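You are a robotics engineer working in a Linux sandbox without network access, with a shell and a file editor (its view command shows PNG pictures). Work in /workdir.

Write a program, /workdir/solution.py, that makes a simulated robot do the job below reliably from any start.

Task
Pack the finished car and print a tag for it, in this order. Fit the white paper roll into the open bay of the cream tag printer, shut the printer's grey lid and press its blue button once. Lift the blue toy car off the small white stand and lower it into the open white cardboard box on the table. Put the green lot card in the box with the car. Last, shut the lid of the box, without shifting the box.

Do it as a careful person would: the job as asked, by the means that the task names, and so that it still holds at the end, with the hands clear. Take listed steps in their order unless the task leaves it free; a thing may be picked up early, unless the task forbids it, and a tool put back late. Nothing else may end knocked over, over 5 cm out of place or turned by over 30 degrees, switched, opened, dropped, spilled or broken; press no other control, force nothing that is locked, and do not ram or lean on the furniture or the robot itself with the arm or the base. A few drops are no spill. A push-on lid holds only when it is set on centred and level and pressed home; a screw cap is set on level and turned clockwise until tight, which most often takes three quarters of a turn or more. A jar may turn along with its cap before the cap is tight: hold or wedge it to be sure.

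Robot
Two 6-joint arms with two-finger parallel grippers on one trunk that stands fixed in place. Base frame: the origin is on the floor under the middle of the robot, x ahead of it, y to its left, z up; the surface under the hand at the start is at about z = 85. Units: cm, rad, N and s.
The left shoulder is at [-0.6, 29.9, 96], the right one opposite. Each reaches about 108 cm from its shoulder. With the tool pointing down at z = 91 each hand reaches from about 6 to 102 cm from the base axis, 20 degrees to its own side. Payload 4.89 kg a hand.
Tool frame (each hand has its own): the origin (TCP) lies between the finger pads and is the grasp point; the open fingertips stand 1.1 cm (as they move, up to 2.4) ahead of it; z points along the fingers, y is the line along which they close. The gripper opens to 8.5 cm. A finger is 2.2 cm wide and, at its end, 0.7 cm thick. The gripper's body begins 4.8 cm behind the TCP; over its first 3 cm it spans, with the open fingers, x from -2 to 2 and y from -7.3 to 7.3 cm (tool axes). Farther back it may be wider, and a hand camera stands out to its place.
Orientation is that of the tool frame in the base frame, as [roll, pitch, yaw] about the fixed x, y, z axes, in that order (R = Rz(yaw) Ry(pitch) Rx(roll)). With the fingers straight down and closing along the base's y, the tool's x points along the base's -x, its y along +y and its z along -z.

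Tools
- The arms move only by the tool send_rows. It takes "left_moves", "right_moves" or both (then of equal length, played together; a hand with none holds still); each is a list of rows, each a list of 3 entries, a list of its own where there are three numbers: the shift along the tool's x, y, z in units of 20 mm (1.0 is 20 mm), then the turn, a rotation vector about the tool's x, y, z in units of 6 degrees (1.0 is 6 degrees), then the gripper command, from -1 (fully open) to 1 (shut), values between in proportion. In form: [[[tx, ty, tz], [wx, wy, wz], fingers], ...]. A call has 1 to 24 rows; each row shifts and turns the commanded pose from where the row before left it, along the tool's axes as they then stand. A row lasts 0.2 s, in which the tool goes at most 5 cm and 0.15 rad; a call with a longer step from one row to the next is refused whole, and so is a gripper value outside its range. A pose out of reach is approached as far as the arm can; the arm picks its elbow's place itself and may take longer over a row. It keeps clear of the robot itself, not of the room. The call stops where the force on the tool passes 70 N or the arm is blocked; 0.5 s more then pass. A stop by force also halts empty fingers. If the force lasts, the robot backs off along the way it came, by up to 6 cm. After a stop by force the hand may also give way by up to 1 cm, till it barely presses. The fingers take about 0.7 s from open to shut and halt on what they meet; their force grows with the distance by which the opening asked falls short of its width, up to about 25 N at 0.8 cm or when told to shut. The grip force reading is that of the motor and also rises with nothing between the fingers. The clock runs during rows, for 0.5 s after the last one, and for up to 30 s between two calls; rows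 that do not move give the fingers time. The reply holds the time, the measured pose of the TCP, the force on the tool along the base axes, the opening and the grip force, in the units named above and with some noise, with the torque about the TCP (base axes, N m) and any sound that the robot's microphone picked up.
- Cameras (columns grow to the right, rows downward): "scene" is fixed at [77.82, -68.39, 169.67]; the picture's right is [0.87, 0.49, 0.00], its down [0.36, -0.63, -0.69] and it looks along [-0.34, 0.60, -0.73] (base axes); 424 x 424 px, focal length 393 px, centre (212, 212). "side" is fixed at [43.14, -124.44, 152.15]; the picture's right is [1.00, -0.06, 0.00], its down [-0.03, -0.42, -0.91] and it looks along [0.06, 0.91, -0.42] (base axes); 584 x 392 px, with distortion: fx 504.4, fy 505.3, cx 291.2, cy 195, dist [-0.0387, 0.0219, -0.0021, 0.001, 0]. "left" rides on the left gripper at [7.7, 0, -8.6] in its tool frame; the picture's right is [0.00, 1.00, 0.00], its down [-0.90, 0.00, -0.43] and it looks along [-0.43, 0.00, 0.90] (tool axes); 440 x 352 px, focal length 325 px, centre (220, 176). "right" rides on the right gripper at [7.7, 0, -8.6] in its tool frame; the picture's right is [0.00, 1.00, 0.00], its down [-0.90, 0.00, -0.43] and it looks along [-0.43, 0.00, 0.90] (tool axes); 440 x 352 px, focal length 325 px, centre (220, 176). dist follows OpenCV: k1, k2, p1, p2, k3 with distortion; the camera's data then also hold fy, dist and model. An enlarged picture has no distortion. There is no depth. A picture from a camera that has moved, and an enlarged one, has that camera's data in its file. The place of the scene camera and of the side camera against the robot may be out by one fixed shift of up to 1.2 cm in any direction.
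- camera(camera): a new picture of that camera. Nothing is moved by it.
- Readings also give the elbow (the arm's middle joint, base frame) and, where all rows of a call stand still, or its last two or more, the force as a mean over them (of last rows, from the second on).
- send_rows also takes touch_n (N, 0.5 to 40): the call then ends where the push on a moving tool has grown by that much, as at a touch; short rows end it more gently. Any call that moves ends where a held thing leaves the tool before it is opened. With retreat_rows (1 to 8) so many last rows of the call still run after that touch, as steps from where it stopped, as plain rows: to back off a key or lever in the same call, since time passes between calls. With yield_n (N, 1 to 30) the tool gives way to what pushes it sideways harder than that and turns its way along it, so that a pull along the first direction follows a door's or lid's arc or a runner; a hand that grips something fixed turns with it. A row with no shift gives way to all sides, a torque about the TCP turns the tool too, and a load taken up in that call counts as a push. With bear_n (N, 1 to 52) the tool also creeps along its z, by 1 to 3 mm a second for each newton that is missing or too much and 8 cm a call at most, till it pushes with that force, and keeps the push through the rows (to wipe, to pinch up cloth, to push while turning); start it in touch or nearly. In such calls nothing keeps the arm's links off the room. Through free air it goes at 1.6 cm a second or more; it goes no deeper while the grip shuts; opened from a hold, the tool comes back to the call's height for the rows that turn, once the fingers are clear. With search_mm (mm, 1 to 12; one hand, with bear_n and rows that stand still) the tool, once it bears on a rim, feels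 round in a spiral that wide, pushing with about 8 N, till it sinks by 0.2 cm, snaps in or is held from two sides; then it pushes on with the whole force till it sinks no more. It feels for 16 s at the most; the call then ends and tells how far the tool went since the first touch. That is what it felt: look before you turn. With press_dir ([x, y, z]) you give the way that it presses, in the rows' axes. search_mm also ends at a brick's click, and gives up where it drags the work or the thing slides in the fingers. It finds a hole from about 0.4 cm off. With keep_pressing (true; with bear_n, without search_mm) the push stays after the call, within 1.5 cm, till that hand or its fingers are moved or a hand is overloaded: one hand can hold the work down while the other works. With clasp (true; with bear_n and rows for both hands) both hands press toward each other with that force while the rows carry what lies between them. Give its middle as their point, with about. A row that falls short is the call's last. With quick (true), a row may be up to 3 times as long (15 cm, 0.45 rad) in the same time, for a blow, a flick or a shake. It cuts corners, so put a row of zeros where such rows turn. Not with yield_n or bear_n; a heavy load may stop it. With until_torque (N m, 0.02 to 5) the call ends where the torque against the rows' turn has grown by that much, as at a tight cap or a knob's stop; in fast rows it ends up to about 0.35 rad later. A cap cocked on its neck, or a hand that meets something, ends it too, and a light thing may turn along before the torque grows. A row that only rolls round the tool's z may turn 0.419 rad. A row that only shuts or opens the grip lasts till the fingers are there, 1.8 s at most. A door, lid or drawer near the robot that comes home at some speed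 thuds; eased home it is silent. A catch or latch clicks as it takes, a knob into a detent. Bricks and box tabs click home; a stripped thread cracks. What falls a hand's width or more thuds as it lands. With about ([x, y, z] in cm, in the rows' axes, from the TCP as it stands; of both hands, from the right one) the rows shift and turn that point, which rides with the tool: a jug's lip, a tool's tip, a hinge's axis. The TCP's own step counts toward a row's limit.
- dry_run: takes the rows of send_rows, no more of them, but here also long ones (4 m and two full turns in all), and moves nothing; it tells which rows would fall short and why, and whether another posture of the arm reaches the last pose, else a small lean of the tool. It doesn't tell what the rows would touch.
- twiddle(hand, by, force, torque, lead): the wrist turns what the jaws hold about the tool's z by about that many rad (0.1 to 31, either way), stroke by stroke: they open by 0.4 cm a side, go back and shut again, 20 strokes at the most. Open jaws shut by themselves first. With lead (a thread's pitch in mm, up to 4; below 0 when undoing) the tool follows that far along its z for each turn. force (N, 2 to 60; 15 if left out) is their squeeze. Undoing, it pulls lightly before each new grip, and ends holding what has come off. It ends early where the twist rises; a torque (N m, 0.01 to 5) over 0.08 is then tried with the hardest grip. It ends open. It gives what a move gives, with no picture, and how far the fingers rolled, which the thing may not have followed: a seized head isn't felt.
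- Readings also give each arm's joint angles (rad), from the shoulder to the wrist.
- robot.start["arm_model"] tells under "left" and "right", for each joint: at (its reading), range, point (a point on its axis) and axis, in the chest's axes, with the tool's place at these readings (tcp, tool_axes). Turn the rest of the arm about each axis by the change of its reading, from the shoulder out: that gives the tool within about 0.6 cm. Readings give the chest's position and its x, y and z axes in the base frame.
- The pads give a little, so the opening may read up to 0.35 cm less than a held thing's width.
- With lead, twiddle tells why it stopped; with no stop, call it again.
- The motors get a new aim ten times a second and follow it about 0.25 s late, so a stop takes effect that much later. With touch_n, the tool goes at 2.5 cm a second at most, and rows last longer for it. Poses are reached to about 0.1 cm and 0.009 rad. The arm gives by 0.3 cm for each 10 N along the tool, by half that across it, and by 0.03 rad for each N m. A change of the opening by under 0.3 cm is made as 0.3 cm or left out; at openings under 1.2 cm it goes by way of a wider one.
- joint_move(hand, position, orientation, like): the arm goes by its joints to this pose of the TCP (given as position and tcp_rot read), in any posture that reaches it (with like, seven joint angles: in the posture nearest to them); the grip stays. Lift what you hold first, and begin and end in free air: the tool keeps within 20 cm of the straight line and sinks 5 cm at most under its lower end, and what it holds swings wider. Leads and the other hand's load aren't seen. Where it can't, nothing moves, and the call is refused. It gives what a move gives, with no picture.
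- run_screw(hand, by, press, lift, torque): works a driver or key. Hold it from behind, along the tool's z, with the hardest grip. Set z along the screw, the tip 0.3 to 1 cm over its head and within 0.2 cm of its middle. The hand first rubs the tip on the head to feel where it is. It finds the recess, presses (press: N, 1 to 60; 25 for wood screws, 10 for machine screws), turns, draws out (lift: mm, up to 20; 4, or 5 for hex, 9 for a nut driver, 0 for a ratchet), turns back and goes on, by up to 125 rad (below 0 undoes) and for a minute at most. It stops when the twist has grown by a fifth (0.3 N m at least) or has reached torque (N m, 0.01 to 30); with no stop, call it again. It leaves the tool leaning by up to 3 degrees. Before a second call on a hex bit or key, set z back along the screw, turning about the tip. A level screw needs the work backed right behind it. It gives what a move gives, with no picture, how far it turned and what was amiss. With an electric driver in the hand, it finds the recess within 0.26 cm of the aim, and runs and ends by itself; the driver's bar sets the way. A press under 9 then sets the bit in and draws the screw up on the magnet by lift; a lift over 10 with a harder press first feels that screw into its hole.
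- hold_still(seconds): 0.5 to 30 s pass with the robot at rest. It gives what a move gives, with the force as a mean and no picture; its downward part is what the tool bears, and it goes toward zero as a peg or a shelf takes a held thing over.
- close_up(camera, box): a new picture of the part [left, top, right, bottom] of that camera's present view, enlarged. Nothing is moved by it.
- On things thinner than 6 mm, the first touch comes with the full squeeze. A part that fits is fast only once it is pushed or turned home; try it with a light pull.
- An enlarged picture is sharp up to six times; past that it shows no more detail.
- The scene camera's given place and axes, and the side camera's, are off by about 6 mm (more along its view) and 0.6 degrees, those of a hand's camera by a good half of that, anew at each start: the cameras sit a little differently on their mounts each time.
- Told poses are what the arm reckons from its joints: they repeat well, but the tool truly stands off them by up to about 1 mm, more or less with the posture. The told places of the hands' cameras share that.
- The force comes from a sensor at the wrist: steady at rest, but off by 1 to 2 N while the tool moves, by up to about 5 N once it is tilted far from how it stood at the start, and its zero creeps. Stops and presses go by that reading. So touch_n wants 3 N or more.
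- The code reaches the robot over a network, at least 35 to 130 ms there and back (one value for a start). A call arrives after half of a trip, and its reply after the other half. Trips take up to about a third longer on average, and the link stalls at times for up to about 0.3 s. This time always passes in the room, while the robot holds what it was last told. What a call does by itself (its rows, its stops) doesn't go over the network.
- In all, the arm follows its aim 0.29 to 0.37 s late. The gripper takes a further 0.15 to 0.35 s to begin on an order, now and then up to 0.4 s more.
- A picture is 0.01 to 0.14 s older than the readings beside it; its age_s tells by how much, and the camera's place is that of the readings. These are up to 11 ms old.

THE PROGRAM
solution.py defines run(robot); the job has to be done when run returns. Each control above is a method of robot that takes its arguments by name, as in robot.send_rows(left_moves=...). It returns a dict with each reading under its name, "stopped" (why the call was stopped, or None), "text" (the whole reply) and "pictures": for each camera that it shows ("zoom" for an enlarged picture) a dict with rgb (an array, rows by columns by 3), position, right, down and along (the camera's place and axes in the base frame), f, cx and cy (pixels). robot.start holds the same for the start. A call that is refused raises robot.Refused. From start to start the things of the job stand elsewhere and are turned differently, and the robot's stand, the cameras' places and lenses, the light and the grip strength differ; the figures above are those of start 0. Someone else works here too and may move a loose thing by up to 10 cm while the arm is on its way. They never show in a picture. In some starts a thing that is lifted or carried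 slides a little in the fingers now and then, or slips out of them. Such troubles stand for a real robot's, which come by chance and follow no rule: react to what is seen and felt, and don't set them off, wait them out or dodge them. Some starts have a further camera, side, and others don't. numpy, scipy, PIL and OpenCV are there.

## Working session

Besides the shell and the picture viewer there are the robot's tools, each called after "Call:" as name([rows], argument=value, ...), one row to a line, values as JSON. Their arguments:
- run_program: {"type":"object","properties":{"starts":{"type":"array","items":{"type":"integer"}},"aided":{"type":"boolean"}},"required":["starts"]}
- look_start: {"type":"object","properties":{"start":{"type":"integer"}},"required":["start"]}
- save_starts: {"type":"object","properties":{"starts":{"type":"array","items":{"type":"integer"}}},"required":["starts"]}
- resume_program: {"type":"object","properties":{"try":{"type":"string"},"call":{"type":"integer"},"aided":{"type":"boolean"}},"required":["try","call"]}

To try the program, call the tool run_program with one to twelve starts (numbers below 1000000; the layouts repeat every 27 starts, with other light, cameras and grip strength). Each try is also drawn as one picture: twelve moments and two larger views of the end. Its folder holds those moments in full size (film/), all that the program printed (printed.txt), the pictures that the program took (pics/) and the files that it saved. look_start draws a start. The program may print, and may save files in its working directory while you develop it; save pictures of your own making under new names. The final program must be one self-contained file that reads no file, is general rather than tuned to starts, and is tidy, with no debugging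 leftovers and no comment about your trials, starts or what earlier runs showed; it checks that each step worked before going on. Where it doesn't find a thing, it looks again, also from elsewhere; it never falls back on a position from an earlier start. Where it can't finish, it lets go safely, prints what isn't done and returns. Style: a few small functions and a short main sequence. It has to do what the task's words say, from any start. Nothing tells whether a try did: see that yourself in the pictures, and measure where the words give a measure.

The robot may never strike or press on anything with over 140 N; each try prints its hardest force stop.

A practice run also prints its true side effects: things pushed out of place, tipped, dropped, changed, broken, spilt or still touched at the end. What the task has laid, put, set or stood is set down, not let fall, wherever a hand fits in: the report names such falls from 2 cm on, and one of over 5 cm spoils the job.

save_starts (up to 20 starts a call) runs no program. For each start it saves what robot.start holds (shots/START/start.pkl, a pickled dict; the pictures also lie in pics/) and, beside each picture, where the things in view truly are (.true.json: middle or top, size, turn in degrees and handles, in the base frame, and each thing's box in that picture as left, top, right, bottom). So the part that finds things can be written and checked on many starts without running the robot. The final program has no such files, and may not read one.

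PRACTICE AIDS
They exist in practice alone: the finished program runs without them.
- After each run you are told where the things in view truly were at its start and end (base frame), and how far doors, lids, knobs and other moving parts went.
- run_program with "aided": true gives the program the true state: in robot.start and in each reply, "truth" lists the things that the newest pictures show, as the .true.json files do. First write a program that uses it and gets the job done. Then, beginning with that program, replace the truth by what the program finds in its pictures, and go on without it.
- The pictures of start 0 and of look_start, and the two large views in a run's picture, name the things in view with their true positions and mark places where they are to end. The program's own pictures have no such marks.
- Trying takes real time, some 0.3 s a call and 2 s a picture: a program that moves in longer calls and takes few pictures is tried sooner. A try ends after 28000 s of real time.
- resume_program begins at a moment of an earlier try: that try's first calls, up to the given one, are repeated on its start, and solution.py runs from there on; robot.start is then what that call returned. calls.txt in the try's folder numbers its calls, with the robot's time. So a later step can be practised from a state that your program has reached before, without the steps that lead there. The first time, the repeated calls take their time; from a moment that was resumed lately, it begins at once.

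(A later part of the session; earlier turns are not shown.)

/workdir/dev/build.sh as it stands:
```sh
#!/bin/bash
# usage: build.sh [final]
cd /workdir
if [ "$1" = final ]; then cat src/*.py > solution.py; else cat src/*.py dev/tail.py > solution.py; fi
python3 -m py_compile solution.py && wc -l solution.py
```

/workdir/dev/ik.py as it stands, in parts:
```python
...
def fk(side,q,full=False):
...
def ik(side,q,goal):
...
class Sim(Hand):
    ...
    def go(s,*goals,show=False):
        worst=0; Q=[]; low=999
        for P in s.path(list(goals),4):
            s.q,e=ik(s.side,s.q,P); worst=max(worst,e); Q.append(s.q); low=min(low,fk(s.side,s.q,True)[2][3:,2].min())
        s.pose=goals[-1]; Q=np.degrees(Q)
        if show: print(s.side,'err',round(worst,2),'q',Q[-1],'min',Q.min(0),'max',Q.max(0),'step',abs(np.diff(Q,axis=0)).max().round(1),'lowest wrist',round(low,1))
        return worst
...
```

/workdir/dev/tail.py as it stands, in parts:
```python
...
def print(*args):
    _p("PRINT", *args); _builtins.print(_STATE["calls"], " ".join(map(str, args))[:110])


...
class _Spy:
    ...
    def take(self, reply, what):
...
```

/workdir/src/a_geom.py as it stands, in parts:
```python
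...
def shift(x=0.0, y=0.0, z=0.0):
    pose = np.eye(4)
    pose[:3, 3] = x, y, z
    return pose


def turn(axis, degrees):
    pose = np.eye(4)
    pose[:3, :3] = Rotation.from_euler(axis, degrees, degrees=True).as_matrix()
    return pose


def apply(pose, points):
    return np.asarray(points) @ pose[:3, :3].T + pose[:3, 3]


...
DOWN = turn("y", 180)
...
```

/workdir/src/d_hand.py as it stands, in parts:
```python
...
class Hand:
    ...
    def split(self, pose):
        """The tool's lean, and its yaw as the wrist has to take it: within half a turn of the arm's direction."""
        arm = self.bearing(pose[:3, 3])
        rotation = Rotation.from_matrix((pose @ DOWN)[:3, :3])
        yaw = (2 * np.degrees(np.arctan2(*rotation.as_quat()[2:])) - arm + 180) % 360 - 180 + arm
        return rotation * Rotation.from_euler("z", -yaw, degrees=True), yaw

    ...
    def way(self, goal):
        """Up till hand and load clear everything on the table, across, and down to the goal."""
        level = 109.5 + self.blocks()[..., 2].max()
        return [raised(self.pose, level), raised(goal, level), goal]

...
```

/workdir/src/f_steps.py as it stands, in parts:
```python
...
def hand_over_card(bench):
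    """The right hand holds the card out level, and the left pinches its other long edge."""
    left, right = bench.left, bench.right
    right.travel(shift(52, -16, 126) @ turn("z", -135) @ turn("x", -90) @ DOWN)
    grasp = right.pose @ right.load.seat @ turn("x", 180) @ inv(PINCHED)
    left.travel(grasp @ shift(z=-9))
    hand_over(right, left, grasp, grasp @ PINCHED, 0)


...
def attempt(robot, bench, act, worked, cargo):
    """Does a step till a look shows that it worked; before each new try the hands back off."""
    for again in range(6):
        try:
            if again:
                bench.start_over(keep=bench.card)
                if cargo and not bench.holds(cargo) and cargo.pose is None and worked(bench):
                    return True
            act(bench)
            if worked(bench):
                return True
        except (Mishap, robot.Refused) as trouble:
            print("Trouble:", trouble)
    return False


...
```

Call:
resume_program(try="025_start22", call=264, aided=true)

```text
start 22: the program ran to its end; ended at 710 s after 90 calls; force stops 0; side effects: none; picture: runs/032_start22/film.png
truly, at the start (base frame, cm): tag roll middle [35.9, -18.5, 88.0], turned 50.0 degrees; printer lid middle [89.1, -30.5, 98.4], turned to 80.0 degrees (shut 0.0, open 105.0); print button middle [77.5, -33.9, 93.5], slid to -0.0 (shut 0.0, open 0.3); toy car middle [58.7, 29.2, 91.5], turned -35.0 degrees; toy box middle [38.1, 2.2, 89.3], turned 10.0 degrees; lot card middle [39.0, -42.0, 91.7], turned -90.0 degrees; box lid middle [36.9, 8.7, 99.8], turned to 100.0 degrees (shut 0.0, open 150.0); direction switch middle [61.6, -16.5, 103.9], slid to -0.5 (shut -0.5, open 0.5); tape measure middle [39.0, -42.0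, 88.3], turned -90.0 degrees; cordless screwdriver middle [63.5, -16.5, 97.5], turned -90.0 degrees; spare wheel middle [55.7, -30.3, 86.0], turned -47.0 degrees; parts tray middle [57.5, -29.5, 86.8], turned -88.0 degrees; spare wheel middle [55.8, -26.5, 86.0], turned -82.0 degrees; spare wheel middle [59.1, -32.2, 86.0], turned -71.0 degrees; spare wheel middle [59.3, -28.1, 86.0], turned -58.0 degrees; front right wheel middle [52.9, 27.3, 89.7], turned to 0.0 degrees (shut 0.0, open 360.0)
truly, at the end (base frame, cm): tag roll middle [84.2, -30.5, 89.2], turned -179.0 degrees; printer lid middle [85.1, -30.5, 93.9], turned to -0.0 degrees (shut 0.0, open 105.0); print button middle [77.5, -33.9, 93.5], slid to -0.0 (shut 0.0, open 0.3); toy car middle [38.0, 1.4, 88.9], turned -80.0 degrees; toy box middle [38.2, 1.9, 89.3], turned 10.0 degrees; lot card middle [37.5, 5.6, 89.0], turned 10.0 degrees; box lid middle [37.1, 8.5, 99.8], turned to 100.8 degrees (shut 0.0, open 150.0); car roof middle [39.8, 1.7, 91.5], turned -80.0 degrees; roof screw middle [40.4, 1.8, 91.6], turned -80.0 degrees; bonnet screw middle [34.8, 0.9, 89.7], turned -80.0 degrees; direction switch middle [61.6, -16.5, 103.9], slid to -0.5 (shut -0.5, open 0.5); cordless screwdriver middle [63.5, -16.5, 97.5], turned -90.0 degrees; spare screw middle [52.0, -12.6, 85.8], turned 10.0 degrees; start button middle [61.9, 1.5, 88.7], slid to -0.0 (shut 0.0, open 0.3); stop button middle [61.9, -4.5, 88.7], slid to -0.0 (shut 0.0, open 0.3); car roof middle [56.0, 11.5, 85.3], turned -80.0 degrees
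truly, parts that move: printer lid turns from 0 (shut) to 105 (open) degrees: 80 at the start, -0 to 80 on the way, -0 at the end; print button slides from 0 (shut) to 3 (open) mm: -0 at the start, -0 to -0 on the way, -0 at the end; box lid turns from 0 (shut) to 150 (open) degrees: 100 at the start, 100 to 100.8 on the way, 100.8 at the end; direction switch slides from -5 (shut) to 5 (open) mm: -5 at the start, -5 to -5 on the way, -5 at the end; front right wheel turns from 0 (shut) to 360 (open) degrees: 0 at the start, 0 to 0.1 on the way, 0.1 at the end; bench scale tare button slides from 0 (shut) to 2 (open) mm: -0 at the start, -0 to -0 on the way, -0 at the end; start button slides from 0 (shut) to 3 (open) mm: -0 at the start, -0 to -0 on the way, -0 at the end; stop button slides from 0 (shut) to 3 (open) mm: -0 at the start, -0 to -0 on the way, -0 at the end
```

```bash
cd /workdir && cat runs/032_start22/log.txt | cut -c1-200 | tail -n +8 | grep -v "^ " | tail -50
```

```text
[34] check (other 0.84) card q 0.84 at [42.36 47.85 85.1 ] 10 err [-0.14 -0.03  0.1 ] -0.4
[34] room 18 of 63 9.93
[38] t=600.4 send_rows stopped=stopped in row 10 (left hand): TOUCH [] w=4.99,8.51
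[38] touch short 0.97
[39] t=603.9 TRUTH lot card [33.2, 44.5, 85.0] by 9.9 yaw 0.0 tilt 180 now None
[42] check (other 0.78) card q 0.55 at [32.98 44.5  85.1 ] 0 err [-0.22  0.    0.1 ] 0.2
[42] room 18 of 63 9.93
[46] t=618.5 send_rows stopped=stopped in row 10 (left hand): TOUCH [] w=4.99,8.51
[46] touch short 0.98
[47] t=621.0 TRUTH lot card [28.5, 42.8, 85.0] by 5.0 yaw -9.0 tilt 180 now None
[50] check (other 0.78) card q 0.78 at [28.3  42.79 85.1 ] -9 err [-0.1  -0.03  0.1 ] -0.3
[50] room 18 of 63 9.93
[54] t=636.0 send_rows stopped=stopped in row 11 (left hand): TOUCH [] w=4.99,8.51
[54] touch short 0.99
[55] t=637.1 TRUTH lot card [27.6, 42.3, 85.0] by 1.0 yaw -11.0 tilt 180 now None
[58] check (other 0.78) card q 0.78 at [27.42 42.25 85.1 ] -11 err [-0.18  0.01  0.1 ] -0.3
[58] room 18 of 63 9.93
[63] check (other 0.81) card q 0.81 at [27.51 41.93 85.1 ] -12 err [-0.04 -0.28  0.1 ] -0.8
[65] t=659.5 TRUTH lot card [27.8, 42.8, 86.2] by 1.3 yaw -13.0 tilt 166 now None
[66] t=662.0 SEAT lot card left [-4.84 -0.03  4.97] z 96.2 tilt 166 w 0.05 
[75] reseat card q 0.66 by [-0.18  0.    0.26] pivot -2.3 middle err [-0.03 -0.09 -0.09] tilt 70 true 110
[78] lower_into_box (other 0.57) box q 0.75 at [36.97  7.66 93.7 ] 9 err [-0.21  0.28 -0.  ] -0.6
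[80] lower_into_box (other 0.30) box q 0.72 at [36.97  7.65 93.7 ] 9 err [-0.21  0.28 -0.  ] -0.5
[82] touch short 0.04
[83] t=691.7 TRUTH lot card [37.5, 5.6, 89.0] by 38.5 yaw 10.0 tilt 110 now None
[90] check (other 0.62) box q 0.64 at [37.16  7.47 93.7 ] 9 err [-0.06  0.06 -0.  ] -0.6
[90] BOXMEAN1 lid 100.0 true 100.8 box q 0.00 at [37.16  7.47 93.7 ] 9 err [-0.06  0.06 -0.  ] -0.6
[90] share green 0.087
[90] True
[90] end t 709.7
```

```bash
cd /workdir && cat > dev/hoik.py <<'E'
exec(open('/workdir/dev/ik.py').read().split("if __name__")[0])
for at,yaw in [((52,-16,126),-135),((44,-16,122),-135),((43,-18,120),-135),((42,-20,120),-145),((42,-20,118),-155),((42,-24,118),-135),((42,-24,116),-150)]:
    r,l=Sim('right'),Sim('left')
    pick=shift(39,-37,91.7)@turn('z',-90)@shift(0,1.9,1.3)@turn('x',-72)@DOWN@shift(z=-2.4)
    r.go(*r.way(pick)); r.go(shift(z=10)@pick)
    give=shift(*at)@turn('z',yaw)@turn('x',-90)@DOWN
    print(at,yaw,'card',apply(give,(0,0,4.75)))
    r.go(*r.way(give),show=True); print('   r',*fk('right',r.q,True)[2][2:])
    l.go(*l.way(shift(42,52,122)@DOWN)); take=give@shift(z=9.5)@turn('x',180)
    l.go(*l.way(take@shift(z=-9)),show=True); print('   l',*fk('left',l.q,True)[2][2:]); l.go(take)
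    print('   back',r.go(give@shift(z=-8)), r.go(*r.way(shift(42,-52,122)@DOWN)))
E
python3 dev/hoik.py | sed 's/min \[[^]]*\] max \[[^]]*\]//' | cut -c1-170
```

```text
(52, -16, 126) -135 card [ 48.6 -12.6 126. ]
right err 0.02 q [-4.1 33.4 50.  -6.6 49.1 90. ]  step 4.4 lowest wrist 109.9
   r [ 29.4 -43.  131.5] [ 68.2 -45.8 136. ] [ 69.1 -33.1 136. ] [ 62. -26. 126.]
left err 0.02 q [ 35.6  -4.3 129.1 214.8  80.6 -90. ]  step 9.6 lowest wrist 116.0
   l [  3.   43.3 138.4] [ 29.2  24.5 116. ] [ 21.8  14.2 116. ] [ 28.9   7.1 126. ]
   back 0.017900690018990417 0.018520668155961685
(44, -16, 122) -135 card [ 40.6 -12.6 122. ]
right err 0.02 q [-4.7 20.9 74.5  5.4 49.7 90. ]  step 4.4 lowest wrist 109.9
   r [ 21.2 -42.6 135.7] [ 60.1 -45.8 132. ] [ 61.1 -33.1 132. ] [ 54. -26. 122.]
left err 0.02 q [ 46.7  -4.7 136.9 222.2  91.7 -90. ]  step 11.8 lowest wrist 112.0
   l [  3.1  44.  138.4] [ 23.   22.9 112. ] [ 13.8  14.2 112. ] [ 20.9   7.1 122. ]
   back 0.014199104487417458 0.01809474311931991
(43, -18, 120) -135 card [ 39.6 -14.6 120. ]
right err 0.01 q [-7.  19.5 79.5  8.9 52.  90. ]  step 4.4 lowest wrist 109.9
   r [ 20.1 -43.  136.1] [ 58.6 -47.7 130. ] [ 60.1 -35.1 130. ] [ 53. -28. 120.]
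left err 0.02 q [ 51.1   0.7 135.9 226.6  96.1 -90. ]  step 11.8 lowest wrist 110.0
   l [  5.8  41.1 138.5] [ 22.7  20.2 110. ] [ 12.8  12.2 110. ] [ 19.9   5.1 120. ]
   back 0.013643761689031919 0.01993138467332254
(42, -20, 120) -145 card [ 39.3 -16.1 120. ]
right err 0.02 q [-13.1  13.1  87.8  10.9  48.1  90. ]  step 4.4 lowest wrist 109.9
   r [ 15.5 -43.5 137.4] [ 53.  -52.2 130. ] [ 55.9 -39.8 130. ] [ 50.1 -31.6 120. ]
left err 0.02 q [ 39.8  -1.1 137.7 226.6  74.8 -90. ]  step 12.5 lowest wrist 110.0
   l [  4.9  42.  138.5] [ 25.6  24.7 110. ] [ 17.5  15.  110. ] [ 23.2   6.8 120. ]
   back 0.0003569189469772027 0.019881435659417024
(42, -20, 118) -155 card [ 40.  -15.7 118. ]
right err 30.03 q [ -16.8    8.5   96.3   14.9   41.7 -175. ]  step 7.4 lowest wrist 109.9
   r [ 12.2 -43.2 138. ] [ 48.5 -54.1 128.1] [ 52.2 -41.9 128. ] [ 48.  -32.9 118. ]
left err 0.02 q [ 25.3   2.  139.  231.   50.3 -90. ]  step 14.1 lowest wrist 108.0
   l [  7.1  40.7 138.5] [ 29.4  30.2 108. ] [ 24.   18.7 108. ] [ 28.2   9.6 118. ]
   back 29.9538115039978 0.019724464453479713
(42, -24, 118) -135 card [ 38.6 -20.6 118. ]
right err 0.01 q [-13.7  18.   84.4  12.4  58.7  90. ]  step 4.4 lowest wrist 109.9
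   r [ 18.9 -44.4 136.4] [ 56.1 -53.5 128. ] [ 59.1 -41.1 128. ] [ 52. -34. 118.]
left err 0.02 q [ 59.1  11.  128.3 229.3 104.1 -90. ]  step 10.9 lowest wrist 108.0
   l [  9.6  34.7 137.7] [ 22.7  12.7 108. ] [ 11.8   6.2 108. ] [ 18.9  -0.9 118. ]
   back 0.013746428214965078 0.01833464384916885
(42, -24, 116) -150 card [ 39.6 -19.9 116. ]
right err 0.02 q [-19.7  12.   95.2  17.2  49.7  90. ]  step 4.4 lowest wrist 109.9
   r [ 14.6 -44.3 137.6] [ 49.8 -56.9 126. ] [ 54.1 -45.  126. ] [ 49.1 -36.3 116. ]
left err 0.02 q [ 38.9   9.3 135.2 234.5  68.9 -90. ]  step 12.7 lowest wrist 106.0
   l [ 10.9  37.1 137.9] [ 28.6  22.9 106. ] [ 20.7  13.  106. ] [ 25.6   4.3 116. ]
   back 0.0003407949613816186 0.019830479192754324
```

```bash
cd /workdir && sed -i 's/right.travel(shift(52, -16, 126)/right.travel(shift(45, -18, 124)/; s/for again in range(6):/for again in range(8):/' src/f_steps.py && dev/build.sh
```

```text
1144 solution.py
```

Call:
run_program(starts=[25,13,16,19,20,21,23,24], aided=true)

```text
start 25: the program ran to its end; ended at 375 s after 188 calls; force stops 0; side effects: none; picture: runs/033_start25/film.png
truly, at the start (base frame, cm): tag roll middle [42.5, -9.9, 88.0], turned -11.0 degrees; printer lid middle [89.1, -20.5, 98.4], turned to 80.0 degrees (shut 0.0, open 105.0); print button middle [77.5, -23.9, 93.5], slid to -0.0 (shut 0.0, open 0.3); toy car middle [58.7, 39.2, 91.5], turned -35.0 degrees; toy box middle [42.0, 28.8, 89.3], turned -80.0 degrees; lot card middle [38.9, -32.0, 91.7], turned -90.0 degrees; box lid middle [48.5, 30.0, 99.8], turned to 100.0 degrees (shut 0.0, open 150.0); direction switch middle [61.5, -6.5, 103.9], slid to -0.5 (shut -0.5, open 0.5); cordless screwdriver middle [63.5, -6.5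, 97.5], turned -90.0 degrees; bonnet screw middle [56.8, 36.5, 92.3], turned -35.0 degrees; car roof middle [59.7, 40.6, 94.1], turned -35.0 degrees; roof screw middle [60.1, 41.2, 94.2], turned -35.0 degrees; front right wheel middle [52.9, 37.3, 89.7], turned to 0.0 degrees (shut 0.0, open 360.0); front left wheel middle [58.9, 33.1, 89.7], turned to 0.0 degrees (shut 0.0, open 360.0); spare wheel middle [55.7, -20.3, 86.0], turned -47.0 degrees; tape measure middle [39.0, -32.0, 88.3], turned -90.0 degrees
truly, at the end (base frame, cm): tag roll middle [84.4, -20.5, 89.3], turned 0.0 degrees; printer lid middle [85.1, -20.5, 93.9], turned to -0.0 degrees (shut 0.0, open 105.0); print button middle [77.5, -23.9, 93.5], slid to -0.0 (shut 0.0, open 0.3); toy car middle [41.2, 28.7, 88.9], turned 11.0 degrees; toy box middle [41.7, 28.8, 89.3], turned -79.0 degrees; lot card middle [45.3, 29.5, 89.0], turned 101.0 degrees; box lid middle [41.2, 28.7, 93.6], turned to -0.0 degrees (shut 0.0, open 150.0); roof screw middle [40.7, 31.0, 91.6], turned 11.0 degrees; car roof middle [40.9, 30.4, 91.5], turned 11.0 degrees; bench scale tare button middle [54.9, -49.0, 86.9], slid to -0.0 (shut 0.0, open 0.2); tape measure middle [39.0, -32.0, 88.3], turned -90.0 degrees; rear right wheel middle [36.6, 33.0, 87.1], turned to -7.3 degrees (shut 0.0, open 360.0); bench scale middle [63.5, -43.5, 85.9], turned -90.0 degrees
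truly, parts that move: printer lid turns from 0 (shut) to 105 (open) degrees: 80 at the start, -0 to 80 on the way, -0 at the end; print button slides from 0 (shut) to 3 (open) mm: -0 at the start, -0 to 2.4 on the way, -0 at the end; box lid turns from 0 (shut) to 150 (open) degrees: 100 at the start, -0 to 101.2 on the way, -0 at the end; direction switch slides from -5 (shut) to 5 (open) mm: -5 at the start, -5 to -5 on the way, -5 at the end; front right wheel turns from 0 (shut) to 360 (open) degrees: 0 at the start, -0.2 to 1.8 on the way, 1.8 at the end; front left wheel turns from 0 (shut) to 360 (open) degrees: 0 at the start, 0 to 0.3 on the way, 0.3 at the end; rear right wheel turns from 0 (shut) to 360 (open) degrees: 0 at the start, -7.4 to 0 on the way, -7.3 at the end; rear left wheel turns from 0 (shut) to 360 (open) degrees: 0 at the start, 0 to 0.3 on the way, 0.3 at the end
154 Trouble: the right hand didn't get through: out of reach
188 All done.

start 13: the program ran to its end; ended at 399 s after 185 calls; force stops 0; side effects: none; picture: runs/033_start13/film.png
truly, at the start (base frame, cm): tag roll middle [44.2, -6.0, 88.0], turned 7.0 degrees; printer lid middle [89.1, -30.5, 98.4], turned to 80.0 degrees (shut 0.0, open 105.0); print button middle [77.5, -33.9, 93.5], slid to -0.0 (shut 0.0, open 0.3); toy car middle [58.7, 29.2, 91.5], turned -35.0 degrees; toy box middle [38.5, 21.0, 89.3], turned 127.0 degrees; lot card middle [39.0, -42.0, 91.7], turned -90.0 degrees; box lid middle [33.2, 17.1, 99.8], turned to 100.0 degrees (shut 0.0, open 150.0); direction switch middle [61.6, -16.5, 103.9], slid to -0.5 (shut -0.5, open 0.5); cordless screwdriver middle [63.5, -16.5, 97.5], turned -90.0 degrees; bonnet screw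 middle [56.8, 26.5, 92.3], turned -35.0 degrees; car roof middle [56.0, 11.5, 85.3], turned -80.0 degrees; front right wheel middle [52.9, 27.3, 89.7], turned to 0.0 degrees (shut 0.0, open 360.0); start button middle [61.9, 1.5, 88.7], slid to -0.0 (shut 0.0, open 0.3); car roof middle [59.7, 30.6, 94.1], turned -35.0 degrees; roof screw middle [60.1, 31.2, 94.2], turned -35.0 degrees; stop button middle [61.9, -4.5, 88.7], slid to -0.0 (shut 0.0, open 0.3)
truly, at the end (base frame, cm): tag roll middle [84.1, -30.6, 89.2], turned 0.0 degrees; printer lid middle [85.1, -30.5, 93.9], turned to -0.0 degrees (shut 0.0, open 105.0); print button middle [77.5, -33.9, 93.5], slid to -0.0 (shut 0.0, open 0.3); toy car middle [39.4, 21.7, 88.9], turned -142.0 degrees; toy box middle [38.9, 21.2, 89.3], turned 127.0 degrees; lot card middle [35.8, 19.3, 88.9], turned -52.0 degrees; box lid middle [39.3, 21.6, 93.6], turned to -0.0 degrees (shut 0.0, open 150.0); tape measure middle [39.0, -42.0, 88.3], turned -90.0 degrees; bench scale tare button middle [54.9, -59.0, 86.9], slid to -0.0 (shut 0.0, open 0.2); bench scale middle [63.5, -53.5, 85.9], turned -90.0 degrees; front right wheel middle [39.3, 27.8, 87.1], turned to 10.4 degrees (shut 0.0, open 360.0); car roof middle [40.4, 20.3, 91.5], turned -142.0 degrees; spare wheel middle [55.7, -30.3, 86.0], turned -47.0 degrees; roof screw middle [40.8, 19.8, 91.6], turned -142.0 degrees; spare wheel middle [59.1, -32.2, 86.0], turned -71.0 degrees
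truly, parts that move: printer lid turns from 0 (shut) to 105 (open) degrees: 80 at the start, -0 to 80 on the way, -0 at the end; print button slides from 0 (shut) to 3 (open) mm: -0 at the start, -0 to 2.3 on the way, -0 at the end; box lid turns from 0 (shut) to 150 (open) degrees: 100 at the start, -0 to 100.7 on the way, -0 at the end; direction switch slides from -5 (shut) to 5 (open) mm: -5 at the start, -5 to -5 on the way, -5 at the end; front right wheel turns from 0 (shut) to 360 (open) degrees: 0 at the start, 0 to 10.7 on the way, 10.4 at the end; start button slides from 0 (shut) to 3 (open) mm: -0 at the start, -0 to -0 on the way, -0 at the end; stop button slides from 0 (shut) to 3 (open) mm: -0 at the start, -0 to -0 on the way, -0 at the end; rear right wheel turns from 0 (shut) to 360 (open) degrees: 0 at the start, -0.3 to 0.2 on the way, -0.1 at the end
185 All done.

start 16: the program ran to its end; ended at 352 s after 175 calls; force stops 0; side effects: none; picture: runs/033_start16/film.png
truly, at the start (base frame, cm): tag roll middle [45.6, -26.8, 88.0], turned 129.0 degrees; printer lid middle [89.1, -25.5, 98.4], turned to 80.0 degrees (shut 0.0, open 105.0); print button middle [77.5, -28.9, 93.5], slid to -0.0 (shut 0.0, open 0.3); toy car middle [58.7, 34.2, 91.5], turned -35.0 degrees; toy box middle [38.9, 12.9, 89.3], turned -117.0 degrees; lot card middle [38.9, -37.0, 91.7], turned -90.0 degrees; box lid middle [44.8, 9.9, 99.8], turned to 100.0 degrees (shut 0.0, open 150.0); direction switch middle [61.5, -11.5, 103.9], slid to -0.5 (shut -0.5, open 0.5); tape measure middle [39.0, -37.0, 88.3], turned -90.0 degrees; cordless screwdriver middle [63.5, -11.5, 97.5], turned -90.0 degrees; start button middle [61.9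, 6.5, 88.7], slid to -0.0 (shut 0.0, open 0.3); car roof middle [56.0, 16.4, 85.3], turned -80.0 degrees; front right wheel middle [52.9, 32.3, 89.7], turned to 0.0 degrees (shut 0.0, open 360.0)
truly, at the end (base frame, cm): tag roll middle [84.6, -25.4, 89.3], turned 179.0 degrees; printer lid middle [85.1, -25.5, 93.9], turned to -0.0 degrees (shut 0.0, open 105.0); print button middle [77.5, -28.9, 93.5], slid to -0.0 (shut 0.0, open 0.3); toy car middle [38.3, 13.2, 88.9], turned 153.0 degrees; toy box middle [38.7, 13.0, 89.3], turned -116.0 degrees; lot card middle [42.0, 11.1, 88.9], turned 63.0 degrees; box lid middle [38.2, 13.3, 93.6], turned to -0.0 degrees (shut 0.0, open 150.0); tape measure middle [39.0, -37.0, 88.3], turned -90.0 degrees; bench scale tare button middle [54.9, -54.0, 86.9], slid to -0.0 (shut 0.0, open 0.2); bench scale middle [63.5, -48.5, 85.9], turned -90.0 degrees
truly, parts that move: printer lid turns from 0 (shut) to 105 (open) degrees: 80 at the start, -0 to 80 on the way, -0 at the end; print button slides from 0 (shut) to 3 (open) mm: -0 at the start, -0 to 2.5 on the way, -0 at the end; box lid turns from 0 (shut) to 150 (open) degrees: 100 at the start, -0 to 101.6 on the way, -0 at the end; direction switch slides from -5 (shut) to 5 (open) mm: -5 at the start, -5 to -5 on the way, -5 at the end; start button slides from 0 (shut) to 3 (open) mm: -0 at the start, -0 to -0 on the way, -0 at the end; front right wheel turns from 0 (shut) to 360 (open) degrees: 0 at the start, -1 to 0.2 on the way, 0.2 at the end; front left wheel turns from 0 (shut) to 360 (open) degrees: 0 at the start, 0 to 13.8 on the way, 13.7 at the end; rear left wheel turns from 0 (shut) to 360 (open) degrees: 0 at the start, -1.1 to 0.1 on the way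, 0.1 at the end
175 All done.

start 19: the program ran to its end; ended at 362 s after 173 calls; force stops 0; side effects: none; picture: runs/033_start19/film.png
truly, at the start (base frame, cm): tag roll middle [33.5, -13.9, 88.0], turned 159.0 degrees; printer lid middle [89.1, -25.5, 98.4], turned to 80.0 degrees (shut 0.0, open 105.0); print button middle [77.5, -28.9, 93.5], slid to -0.0 (shut 0.0, open 0.3); toy car middle [58.7, 34.2, 91.5], turned -35.0 degrees; toy box middle [39.7, 9.0, 89.3], turned 46.0 degrees; lot card middle [38.9, -37.0, 91.7], turned -90.0 degrees; box lid middle [34.9, 13.6, 99.8], turned to 100.0 degrees (shut 0.0, open 150.0); direction switch middle [61.5, -11.5, 103.9], slid to -0.5 (shut -0.5, open 0.5); cordless screwdriver middle [63.5, -11.5, 97.5], turned -90.0 degrees; spare wheel middle [55.7, -25.3, 86.0], turned -47.0 degrees; tape measure middle [39.0, -37.0, 88.3], turned -90.0 degrees; parts tray middle [57.5, -24.5, 86.8], turned -88.0 degrees; spare wheel middle [55.8, -21.5, 86.0], turned -82.0 degrees; spare wheel middle [59.1, -27.2, 86.0], turned -71.0 degrees; spare wheel middle [59.3, -23.1, 86.0], turned -58.0 degrees; spare screw middle [53.0, -10.6, 85.8], turned -130.0 degrees
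truly, at the end (base frame, cm): tag roll middle [84.0, -25.6, 89.3], turned 180.0 degrees; printer lid middle [85.1, -25.5, 93.9], turned to -0.0 degrees (shut 0.0, open 105.0); print button middle [77.5, -28.9, 93.5], slid to -0.0 (shut 0.0, open 0.3); toy car middle [40.4, 8.4, 88.9], turned 137.0 degrees; toy box middle [39.9, 8.8, 89.3], turned 46.0 degrees; lot card middle [37.5, 11.5, 88.9], turned 47.0 degrees; box lid middle [40.3, 8.4, 93.6], turned to -0.0 degrees (shut 0.0, open 150.0); tape measure middle [39.0, -37.0, 88.3], turned -90.0 degrees; bench scale tare button middle [54.9, -54.0, 86.9], slid to -0.0 (shut 0.0, open 0.2); bench scale middle [63.5, -48.5, 85.9], turned -90.0 degrees
truly, parts that move: printer lid turns from 0 (shut) to 105 (open) degrees: 80 at the start, -0 to 80 on the way, -0 at the end; print button slides from 0 (shut) to 3 (open) mm: -0 at the start, -0 to 2.5 on the way, -0 at the end; box lid turns from 0 (shut) to 150 (open) degrees: 100 at the start, -0 to 100.6 on the way, -0 at the end; direction switch slides from -5 (shut) to 5 (open) mm: -5 at the start, -5 to -5 on the way, -5 at the end; rear left wheel turns from 0 (shut) to 360 (open) degrees: 0 at the start, 0 to 0 on the way, 0 at the end; front left wheel turns from 0 (shut) to 360 (open) degrees: 0 at the start, 0 to 0 on the way, 0 at the end; bench scale tare button slides from 0 (shut) to 2 (open) mm: -0 at the start, -0 to -0 on the way, -0 at the end; lamp switch turns from -12 (shut) to 12 (open) degrees: -12 at the start, -12 to -12 on the way, -12 at the end
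173 All done.

start 20: the program ran to its end; ended at 374 s after 179 calls; force stops 0; side effects: none; picture: runs/033_start20/film.png
truly, at the start (base frame, cm): tag roll middle [47.7, -19.6, 88.0], turned 33.0 degrees; printer lid middle [89.1, -20.5, 98.4], turned to 80.0 degrees (shut 0.0, open 105.0); print button middle [77.5, -23.9, 93.5], slid to -0.0 (shut 0.0, open 0.3); toy car middle [58.7, 39.2, 91.5], turned -35.0 degrees; toy box middle [41.3, 14.9, 89.3], turned 87.0 degrees; lot card middle [39.0, -32.0, 91.7], turned -90.0 degrees; box lid middle [34.9, 15.2, 99.8], turned to 98.6 degrees (shut 0.0, open 150.0); bonnet screw middle [56.8, 36.5, 92.3], turned -35.0 degrees; car roof middle [59.7, 40.6, 94.1], turned -35.0 degrees; roof screw middle [60.1, 41.2, 94.2], turned -35.0 degrees; front left wheel middle [58.9, 33.1, 89.7], turned to 0.0 degrees (shut 0.0, open 360.0); cordless screwdriver middle [63.5, -6.5, 97.5], turned -90.0 degrees; front right wheel middle [52.9, 37.3, 89.7], turned to 0.0 degrees (shut 0.0, open 360.0); tape measure middle [39.0, -32.0, 88.3], turned -90.0 degrees; car roof middle [56.0, 21.5, 85.3], turned -80.0 degrees; start button middle [61.9, 11.5, 88.7], slid to -0.0 (shut 0.0, open 0.3)
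truly, at the end (base frame, cm): tag roll middle [84.4, -20.5, 89.2], turned 0.0 degrees; printer lid middle [85.1, -20.5, 93.9], turned to -0.0 degrees (shut 0.0, open 105.0); print button middle [77.5, -23.9, 93.5], slid to -0.0 (shut 0.0, open 0.3); toy car middle [42.2, 14.4, 88.9], turned 177.0 degrees; toy box middle [41.6, 14.8, 89.3], turned 88.0 degrees; lot card middle [38.0, 14.5, 88.9], turned 87.0 degrees; box lid middle [42.2, 14.8, 93.6], turned to -0.0 degrees (shut 0.0, open 150.0); bench scale tare button middle [54.9, -49.0, 86.9], slid to -0.0 (shut 0.0, open 0.2); tape measure middle [39.0, -32.0, 88.3], turned -90.0 degrees; bench scale middle [63.5, -43.5, 85.9], turned -90.0 degrees
truly, parts that move: printer lid turns from 0 (shut) to 105 (open) degrees: 80 at the start, -0 to 80 on the way, -0 at the end; print button slides from 0 (shut) to 3 (open) mm: -0 at the start, -0 to 2.4 on the way, -0 at the end; box lid turns from 0 (shut) to 150 (open) degrees: 98.6 at the start, -0 to 99.1 on the way, -0 at the end; front left wheel turns from 0 (shut) to 360 (open) degrees: 0 at the start, 0 to 2.9 on the way, 2.9 at the end; front right wheel turns from 0 (shut) to 360 (open) degrees: 0 at the start, 0 to 2.5 on the way, 2.5 at the end; start button slides from 0 (shut) to 3 (open) mm: -0 at the start, -0 to -0 on the way, -0 at the end; bench scale tare button slides from 0 (shut) to 2 (open) mm: -0 at the start, -0 to -0 on the way, -0 at the end; rear left wheel turns from 0 (shut) to 360 (open) degrees: 0 at the start, 0 to 1.8 on the way, 1.8 at the end
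179 All done.

start 21: the program ran to its end; ended at 383 s after 183 calls; force stops 0; side effects: none; picture: runs/033_start21/film.png
truly, at the start (base frame, cm): tag roll middle [44.6, -15.9, 88.0], turned -38.0 degrees; printer lid middle [89.1, -30.5, 98.4], turned to 80.0 degrees (shut 0.0, open 105.0); print button middle [77.5, -33.9, 93.5], slid to -0.0 (shut 0.0, open 0.3); toy car middle [58.7, 29.2, 91.5], turned -35.0 degrees; toy box middle [39.5, 12.5, 89.3], turned 115.0 degrees; lot card middle [39.0, -42.0, 91.7], turned -90.0 degrees; box lid middle [33.5, 9.7, 99.8], turned to 100.0 degrees (shut 0.0, open 150.0); direction switch middle [61.6, -16.5, 103.9], slid to -0.5 (shut -0.5, open 0.5); cordless screwdriver middle [63.5, -16.5, 97.5], turned -90.0 degrees; tape measure middle [39.0, -42.0, 88.3], turned -90.0 degrees; spare wheel middle [55.7, -30.3, 86.0], turned -47.0 degrees; spare wheel middle [55.8, -26.5, 86.0], turned -82.0 degrees; parts tray middle [57.5, -29.5, 86.8], turned -88.0 degrees; spare wheel middle [59.1, -32.2, 86.0], turned -71.0 degrees; car roof middle [56.0, 11.5, 85.3], turned -80.0 degrees; front right wheel middle [52.9, 27.3, 89.7], turned to 0.0 degrees (shut 0.0, open 360.0)
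truly, at the end (base frame, cm): tag roll middle [84.3, -30.7, 89.2], turned 1.0 degrees; printer lid middle [85.1, -30.5, 93.9], turned to -0.0 degrees (shut 0.0, open 105.0); print button middle [77.5, -33.9, 93.5], slid to -0.0 (shut 0.0, open 0.3); toy car middle [40.2, 12.7, 88.9], turned -155.0 degrees; toy box middle [39.7, 12.6, 89.3], turned 116.0 degrees; lot card middle [36.4, 11.0, 89.0], turned 115.0 degrees; box lid middle [40.3, 12.8, 93.6], turned to -0.0 degrees (shut 0.0, open 150.0); tape measure middle [39.0, -42.0, 88.3], turned -90.0 degrees; bench scale tare button middle [54.9, -59.0, 86.9], slid to -0.0 (shut 0.0, open 0.2); bench scale middle [63.5, -53.5, 85.9], turned -90.0 degrees; spare wheel middle [55.7, -30.3, 86.0], turned -47.0 degrees; direction switch middle [61.6, -16.5, 103.9], slid to -0.5 (shut -0.5, open 0.5); spare wheel middle [59.1, -32.2, 86.0], turned -71.0 degrees
truly, parts that move: printer lid turns from 0 (shut) to 105 (open) degrees: 80 at the start, -0 to 80 on the way, -0 at the end; print button slides from 0 (shut) to 3 (open) mm: -0 at the start, -0 to 2.3 on the way, -0 at the end; box lid turns from 0 (shut) to 150 (open) degrees: 100 at the start, -0 to 100.4 on the way, -0 at the end; direction switch slides from -5 (shut) to 5 (open) mm: -5 at the start, -5 to -5 on the way, -5 at the end; front right wheel turns from 0 (shut) to 360 (open) degrees: 0 at the start, 0 to 1.6 on the way, 1.6 at the end; rear right wheel turns from 0 (shut) to 360 (open) degrees: 0 at the start, -0.4 to 0 on the way, -0.1 at the end; bench scale tare button slides from 0 (shut) to 2 (open) mm: -0 at the start, -0 to -0 on the way, -0 at the end; lamp switch turns from -12 (shut) to 12 (open) degrees: -12 at the start, -12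 to -12 on the way, -12 at the end
183 All done.

start 23: the program ran to its end; ended at 514 s after 242 calls; force stops 0; side effects: tape measure tipped; tape measure on the floor; tape measure was pushed out of place; tape measure was dropped, not set down; picture: runs/033_start23/film.png
truly, at the start (base frame, cm): tag roll middle [37.8, -28.0, 88.0], turned -61.0 degrees; printer roll bay top [84.4, -25.5, 86.4], turned -90.0 degrees; printer lid middle [89.1, -25.5, 98.4], turned to 80.0 degrees (shut 0.0, open 105.0); print button middle [77.5, -28.9, 93.5], slid to -0.0 (shut 0.0, open 0.3); toy car middle [58.7, 34.2, 91.5], turned -35.0 degrees; toy box middle [41.7, 10.5, 89.3], turned -95.0 degrees; lot card middle [38.9, -37.0, 91.7], turned -90.0 degrees; box lid middle [48.3, 9.9, 99.8], turned to 100.0 degrees (shut 0.0, open 150.0); direction switch middle [61.5, -11.5, 103.9], slid to -0.5 (shut -0.5, open 0.5); cordless screwdriver middle [63.5, -11.5, 97.5], turned -90.0 degrees; tape measure middle [39.0, -37.0, 88.3], turned -90.0 degrees; start button middle [61.9, 6.5, 88.7], slid to -0.0 (shut 0.0, open 0.3); car roof middle [56.0, 16.4, 85.3], turned -80.0 degrees; bonnet screw middle [56.8, 31.5, 92.3], turned -35.0 degrees; spare wheel middle [55.7, -25.3, 86.0], turned -47.0 degrees; stop button middle [61.9, 0.5, 88.7], slid to -0.0 (shut 0.0, open 0.3)
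truly, at the end (base frame, cm): tag roll middle [84.2, -25.7, 89.2], turned 0.0 degrees; printer lid middle [85.1, -25.5, 93.9], turned to -0.0 degrees (shut 0.0, open 105.0); print button middle [77.5, -28.9, 93.5], slid to -0.0 (shut 0.0, open 0.3); toy car middle [41.0, 10.4, 88.9], turned 175.0 degrees; toy box middle [41.5, 10.5, 89.3], turned -96.0 degrees; lot card middle [45.2, 10.1, 88.9], turned -95.0 degrees; box lid middle [40.9, 10.6, 93.6], turned to -0.0 degrees (shut 0.0, open 150.0); bench scale tare button middle [54.9, -54.0, 86.9], slid to -0.0 (shut 0.0, open 0.2); bench scale middle [63.5, -48.5, 85.9], turned -90.0 degrees
truly, parts that move: printer lid turns from 0 (shut) to 105 (open) degrees: 80 at the start, -0 to 80 on the way, -0 at the end; print button slides from 0 (shut) to 3 (open) mm: -0 at the start, -0 to 2.4 on the way, -0 at the end; box lid turns from 0 (shut) to 150 (open) degrees: 100 at the start, -0 to 100.9 on the way, -0 at the end; direction switch slides from -5 (shut) to 5 (open) mm: -5 at the start, -5 to -5 on the way, -5 at the end; start button slides from 0 (shut) to 3 (open) mm: -0 at the start, -0 to -0 on the way, -0 at the end; stop button slides from 0 (shut) to 3 (open) mm: -0 at the start, -0 to -0 on the way, -0 at the end; front left wheel turns from 0 (shut) to 360 (open) degrees: 0 at the start, 0 to 3.3 on the way, 3.3 at the end; rear left wheel turns from 0 (shut) to 360 (open) degrees: 0 at the start, -0.4 to 0.2 on the way, 0.2 at the end
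242 All done.

start 24: the program ran to its end; ended at 349 s after 175 calls; force stops 0; side effects: none; picture: runs/033_start24/film.png
truly, at the start (base frame, cm): tag roll middle [39.4, -13.5, 88.0], turned 17.0 degrees; printer lid middle [89.1, -30.5, 98.4], turned to 80.0 degrees (shut 0.0, open 105.0); print button middle [77.5, -33.9, 93.5], slid to -0.0 (shut 0.0, open 0.3); toy car middle [58.7, 29.2, 91.5], turned -35.0 degrees; toy box middle [35.5, 2.8, 89.3], turned 71.0 degrees; lot card middle [39.0, -42.0, 91.7], turned -90.0 degrees; box lid middle [29.3, 5.0, 99.8], turned to 100.0 degrees (shut 0.0, open 150.0); start button middle [61.9, 1.5, 88.7], slid to -0.0 (shut 0.0, open 0.3); car roof middle [56.0, 11.5, 85.3], turned -80.0 degrees; stop button middle [61.9, -4.5, 88.7], slid to -0.0 (shut 0.0, open 0.3); cordless screwdriver middle [63.5, -16.5, 97.5], turned -90.0 degrees; bonnet screw middle [56.8, 26.5, 92.3], turned -35.0 degrees; front left wheel middle [58.9, 23.1, 89.7], turned to 0.0 degrees (shut 0.0, open 360.0); tape measure middle [39.0, -42.0, 88.3], turned -90.0 degrees; front right wheel middle [52.9, 27.3, 89.7], turned to 0.0 degrees (shut 0.0, open 360.0); spare screw middle [52.0, -12.6, 85.8], turned 10.0 degrees
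truly, at the end (base frame, cm): tag roll middle [84.4, -30.4, 89.2], turned 0.0 degrees; printer lid middle [85.1, -30.5, 93.9], turned to -0.0 degrees (shut 0.0, open 105.0); print button middle [77.5, -33.9, 93.5], slid to -0.0 (shut 0.0, open 0.3); toy car middle [36.1, 2.6, 88.9], turned 161.0 degrees; toy box middle [35.7, 2.7, 89.3], turned 71.0 degrees; lot card middle [32.1, 3.8, 89.0], turned 71.0 degrees; box lid middle [36.3, 2.5, 93.6], turned to -0.0 degrees (shut 0.0, open 150.0); tape measure middle [39.0, -42.0, 88.3], turned -90.0 degrees; bench scale tare button middle [54.9, -59.0, 86.9], slid to -0.0 (shut 0.0, open 0.2); bench scale middle [63.5, -53.5, 85.9], turned -90.0 degrees; spare wheel middle [55.7, -30.3, 86.0], turned -47.0 degrees; spare wheel middle [59.1, -32.2, 86.0], turned -71.0 degrees
truly, parts that move: printer lid turns from 0 (shut) to 105 (open) degrees: 80 at the start, -0 to 80 on the way, -0 at the end; print button slides from 0 (shut) to 3 (open) mm: -0 at the start, -0 to 2.3 on the way, -0 at the end; box lid turns from 0 (shut) to 150 (open) degrees: 100 at the start, -0 to 100.8 on the way, -0 at the end; start button slides from 0 (shut) to 3 (open) mm: -0 at the start, -0 to -0 on the way, -0 at the end; stop button slides from 0 (shut) to 3 (open) mm: -0 at the start, -0 to -0 on the way, -0 at the end; front left wheel turns from 0 (shut) to 360 (open) degrees: 0 at the start, 0 to 0.4 on the way, 0.4 at the end; front right wheel turns from 0 (shut) to 360 (open) degrees: 0 at the start, -2.2 to 0 on the way, -2 at the end; rear right wheel turns from 0 (shut) to 360 (open) degrees: 0 at the start, -3.6 to 0 on the way, -3.4 at the end
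175 All done.
```

```bash
cd /workdir && sed -n 1,48p runs/033_start23/log.txt | grep -v "find" | cut -c1-190; echo; sed -n '/== pack_card/,$p' runs/033_start25/log.txt | grep -v "check\|lower_into" | cut -c1-230 | head -24
```

```text
[2] == load_roll t 0.0 cpu 0.6
[18] check (other 0.77) printer q 0.77 at [ 77.5  -28.86  94.03] -0 err [-0.    0.04  0.13] -0.1
[20] room 13 of 13 3.81
[24] check (other 0.77) roll q 0.78 at [ 37.88 -27.92  90.75] 0 err [ 0.08  0.08 -0.25] 0.0
[26] check (other 0.72) roll q 0.72 at [ 37.78 -28.06  91.  ] 0 err [-0.02 -0.06 -0.  ] 0.0
[27] t=44.9 TRUTH lot card [40.0, -36.0, 91.7] by 1.5 yaw -74.0 tilt 31 now None
[28] t=47.0 TRUTH lot card [40.2, -35.8, 91.7] by 0.3 yaw -72.0 tilt 35 now None
[28] room 36 of 36 7.12
[30] t=53.5 SEAT tag roll left [-0.23 -0.01  2.85] z 112.7 tilt 36 w 5.6 
[30] t=53.5 TRUTH lot card [44.5, -35.3, 85.0] by 8.0 yaw -91.0 tilt 0 now None
[34] reseat roll q 0.60 by [-0.08 -0.    0.19] pivot -3.5 middle err [ 0.03  0.1  -0.05] tilt 41 true 42
[38] t=68.8 SEAT tag roll right [-0.04 -0.06  2.86] z 97.5 tilt 42 w 6.0 
[44] t=85.0 SEAT tag roll right [ 0.05 -0.13  3.4 ] z 96.7 tilt 90 w 6.0 SLID
[45] t=88.7 send_rows stopped=stopped in row 16 (right hand): TOUCH [] w=8.52,6.0
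[45] touch short 0.99
[47] t=91.0 TRUTH tag roll [84.2, -25.7, 89.2] by 46.5 yaw 0.0 tilt 90 now None
[51] check (other 0.78) printer q 0.78 at [ 77.51 -28.85  94.02] 0 err [0.01 0.05 0.12] 0.0
[51] share pale 1.0
[51] == shut_printer t 95.8 cpu 5.8
[55] t=109.2 TRUTH printer lid [85.2, -25.5, 94.9] by 5.2 yaw None tilt None now 12.4
[56] t=111.5 TRUTH printer lid [85.1, -25.5, 93.9] by 1.0 yaw None tilt None now -0.0
[56] t=111.5 send_rows stopped=stopped in row 8 (right hand): TOUCH ['heard: click'] w=8.52,0.0
[56] touch short 0.86
[60] check (other 0.52) printer q 0.52 at [ 77.45 -28.83  94.07] 0 err [-0.05  0.07  0.17] 0.0
[60] share pale 0.0
[60] == print_tag t 117.2 cpu 6.0
[63] t=124.3 send_rows stopped=stopped in row 9 (right hand): TOUCH ['heard: click'] w=8.52,0.0
[63] touch short 0.36
[67] check (other 0.54) printer q 0.54 at [ 77.57 -28.81  93.87] 0 err [ 0.07  0.09 -0.03] 0.2
[67] share pale 0.714
[67] == pack_car t 129.5 cpu 6.2
[72] check (other 0.50) box q 0.68 at [47.14  9.63 93.7 ] -95 err [ 0.39 -0.1  -0.  ] 0.1
[76] check (other 0.65) box q 0.65 at [47.27 10.05 93.7 ] -95 err [-0.04 -0.01 -0.  ] -0.2
[76] BOXMEAN2 lid 100.0 true 100.0 box q 0.00 at [47.21  9.84 93.7 ] -95 err [ 0.18 -0.06 -0.  ] -0.1
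[76] room 2 of 2 8.45
[79] check (other 0.64) car q 0.64 at [59.86 35.89 93.61] 56 err [ 0.18  0.02 -0.59] 0.8
[81] check (other 0.56) car q 0.57 at [59.63 35.49 94.42] 55 err [-0.28 -0.03  0.22] -0.3
[84] t=168.2 SEAT toy car left [0.94 0.03 3.41] z 112.6 tilt 0 w 5.64 
[92] reseat car q 0.46 by [-0.29 -0.    0.02] pivot 0.5 middle err [-0.05 -0.06 -0.24] tilt 10 true 10
[95] lower_into_box (other 0.62) box q 0.62 at [47.53 10.18 93.7 ] -95 err [-0.19  0.23 -0.  ] -0.3
[97] lower_into_box (other 0.32) box q 0.51 at [47.52 10.23 93.7 ] -95 err [-0.24  0.23 -0.  ] -0.2

[106] == pack_card t 216.2 cpu 8.4
[115] BOXMEAN2 lid 100.0 true 101.2 box q 0.00 at [47.41 29.8  93.7 ] -79 err [ 0.1  0.2 -0. ] -0.4
[129] t=268.7 TRUTH lot card [38.5, -31.9, 92.3] by 0.7 yaw -90.0 tilt 21 now None
[130] t=271.2 SEAT lot card right [0.05 0.01 4.77] z 102.4 tilt 21 w 0.04 
[136] DRY left hand would fall short: row 10, 11, 12, 13, 14, 15, 16 (row 10: the arm would meet the other arm; short by 0.5 cm and 0.07 rad; no clear posture reaches the last pose from here; it does with the tool turned by [0.367
[137] DRY left hand would fall short: row 11, 12, 13, 14, 15 (row 11: the arm would meet the other arm; short by 0.7 cm and 0.105 rad; no clear posture reaches the last pose from here; it does with the tool turned by [0.227, -0.12
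[138] DRY left hand would fall short: row 11, 12, 13, 14, 15, 16, 17, 18 (row 11: the arm would meet the other arm; short by 1.1 cm and 0.122 rad; no clear posture reaches the last pose from here; it does with the tool turned by [
[139] DRY left hand would fall short: row 12, 13, 14 (row 12: the arm would meet the other arm; short by 0.8 cm and 0.035 rad; no clear posture reaches the last pose from here; it does with the tool turned by [0.017, 0.244, -0.07]
[145] reseat card q 0.67 by [0.18 0.   0.14] pivot -0.1 middle err [ 0.18 -0.07  0.02] tilt 70 true 70
[152] touch short 0.07
[153] t=307.0 TRUTH lot card [45.4, 29.5, 89.0] by 61.9 yaw 101.0 tilt 71 now None
[154] SHORT ['right hand out of reach, approached as far as the arm can: row 11 (row 11: the arm would meet the other arm; short by 1.2 cm and 0.0 rad)']
[154] PRINT Trouble: the right hand didn't get through: out of reach
[156] SHORT ['right hand out of reach, approached as far as the arm can: row 2 (row 2: the arm would meet the other arm; short by 0.9 cm and 0.0 rad)']
[157] SHORT ['right hand out of reach, approached as far as the arm can: row 1 (row 1: the arm would meet the other arm; short by 2.7 cm and 0.0 rad)']
[170] BOXMEAN1 lid 100.0 true 101.2 box q 0.00 at [47.52 29.8  93.7 ] -79 err [ 0.13  0.31 -0.  ] -0.2
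[170] share green 0.096
[170] == shut_box t 339.9 cpu 10.1
[170] room 2 of 2 30.09
[175] t=355.4 TRUTH box lid [41.2, 28.7, 94.2] by 9.3 yaw None tilt None now 5.1
[177] t=358.5 TRUTH box lid [41.2, 28.7, 93.6] by 0.6 yaw None tilt None now -0.0
[177] t=358.5 send_rows stopped=stopped in row 8 (left hand): TOUCH ['heard: thud'] w=0.0,8.53
[177] touch short 0.95
[182] share pale 1.0
```

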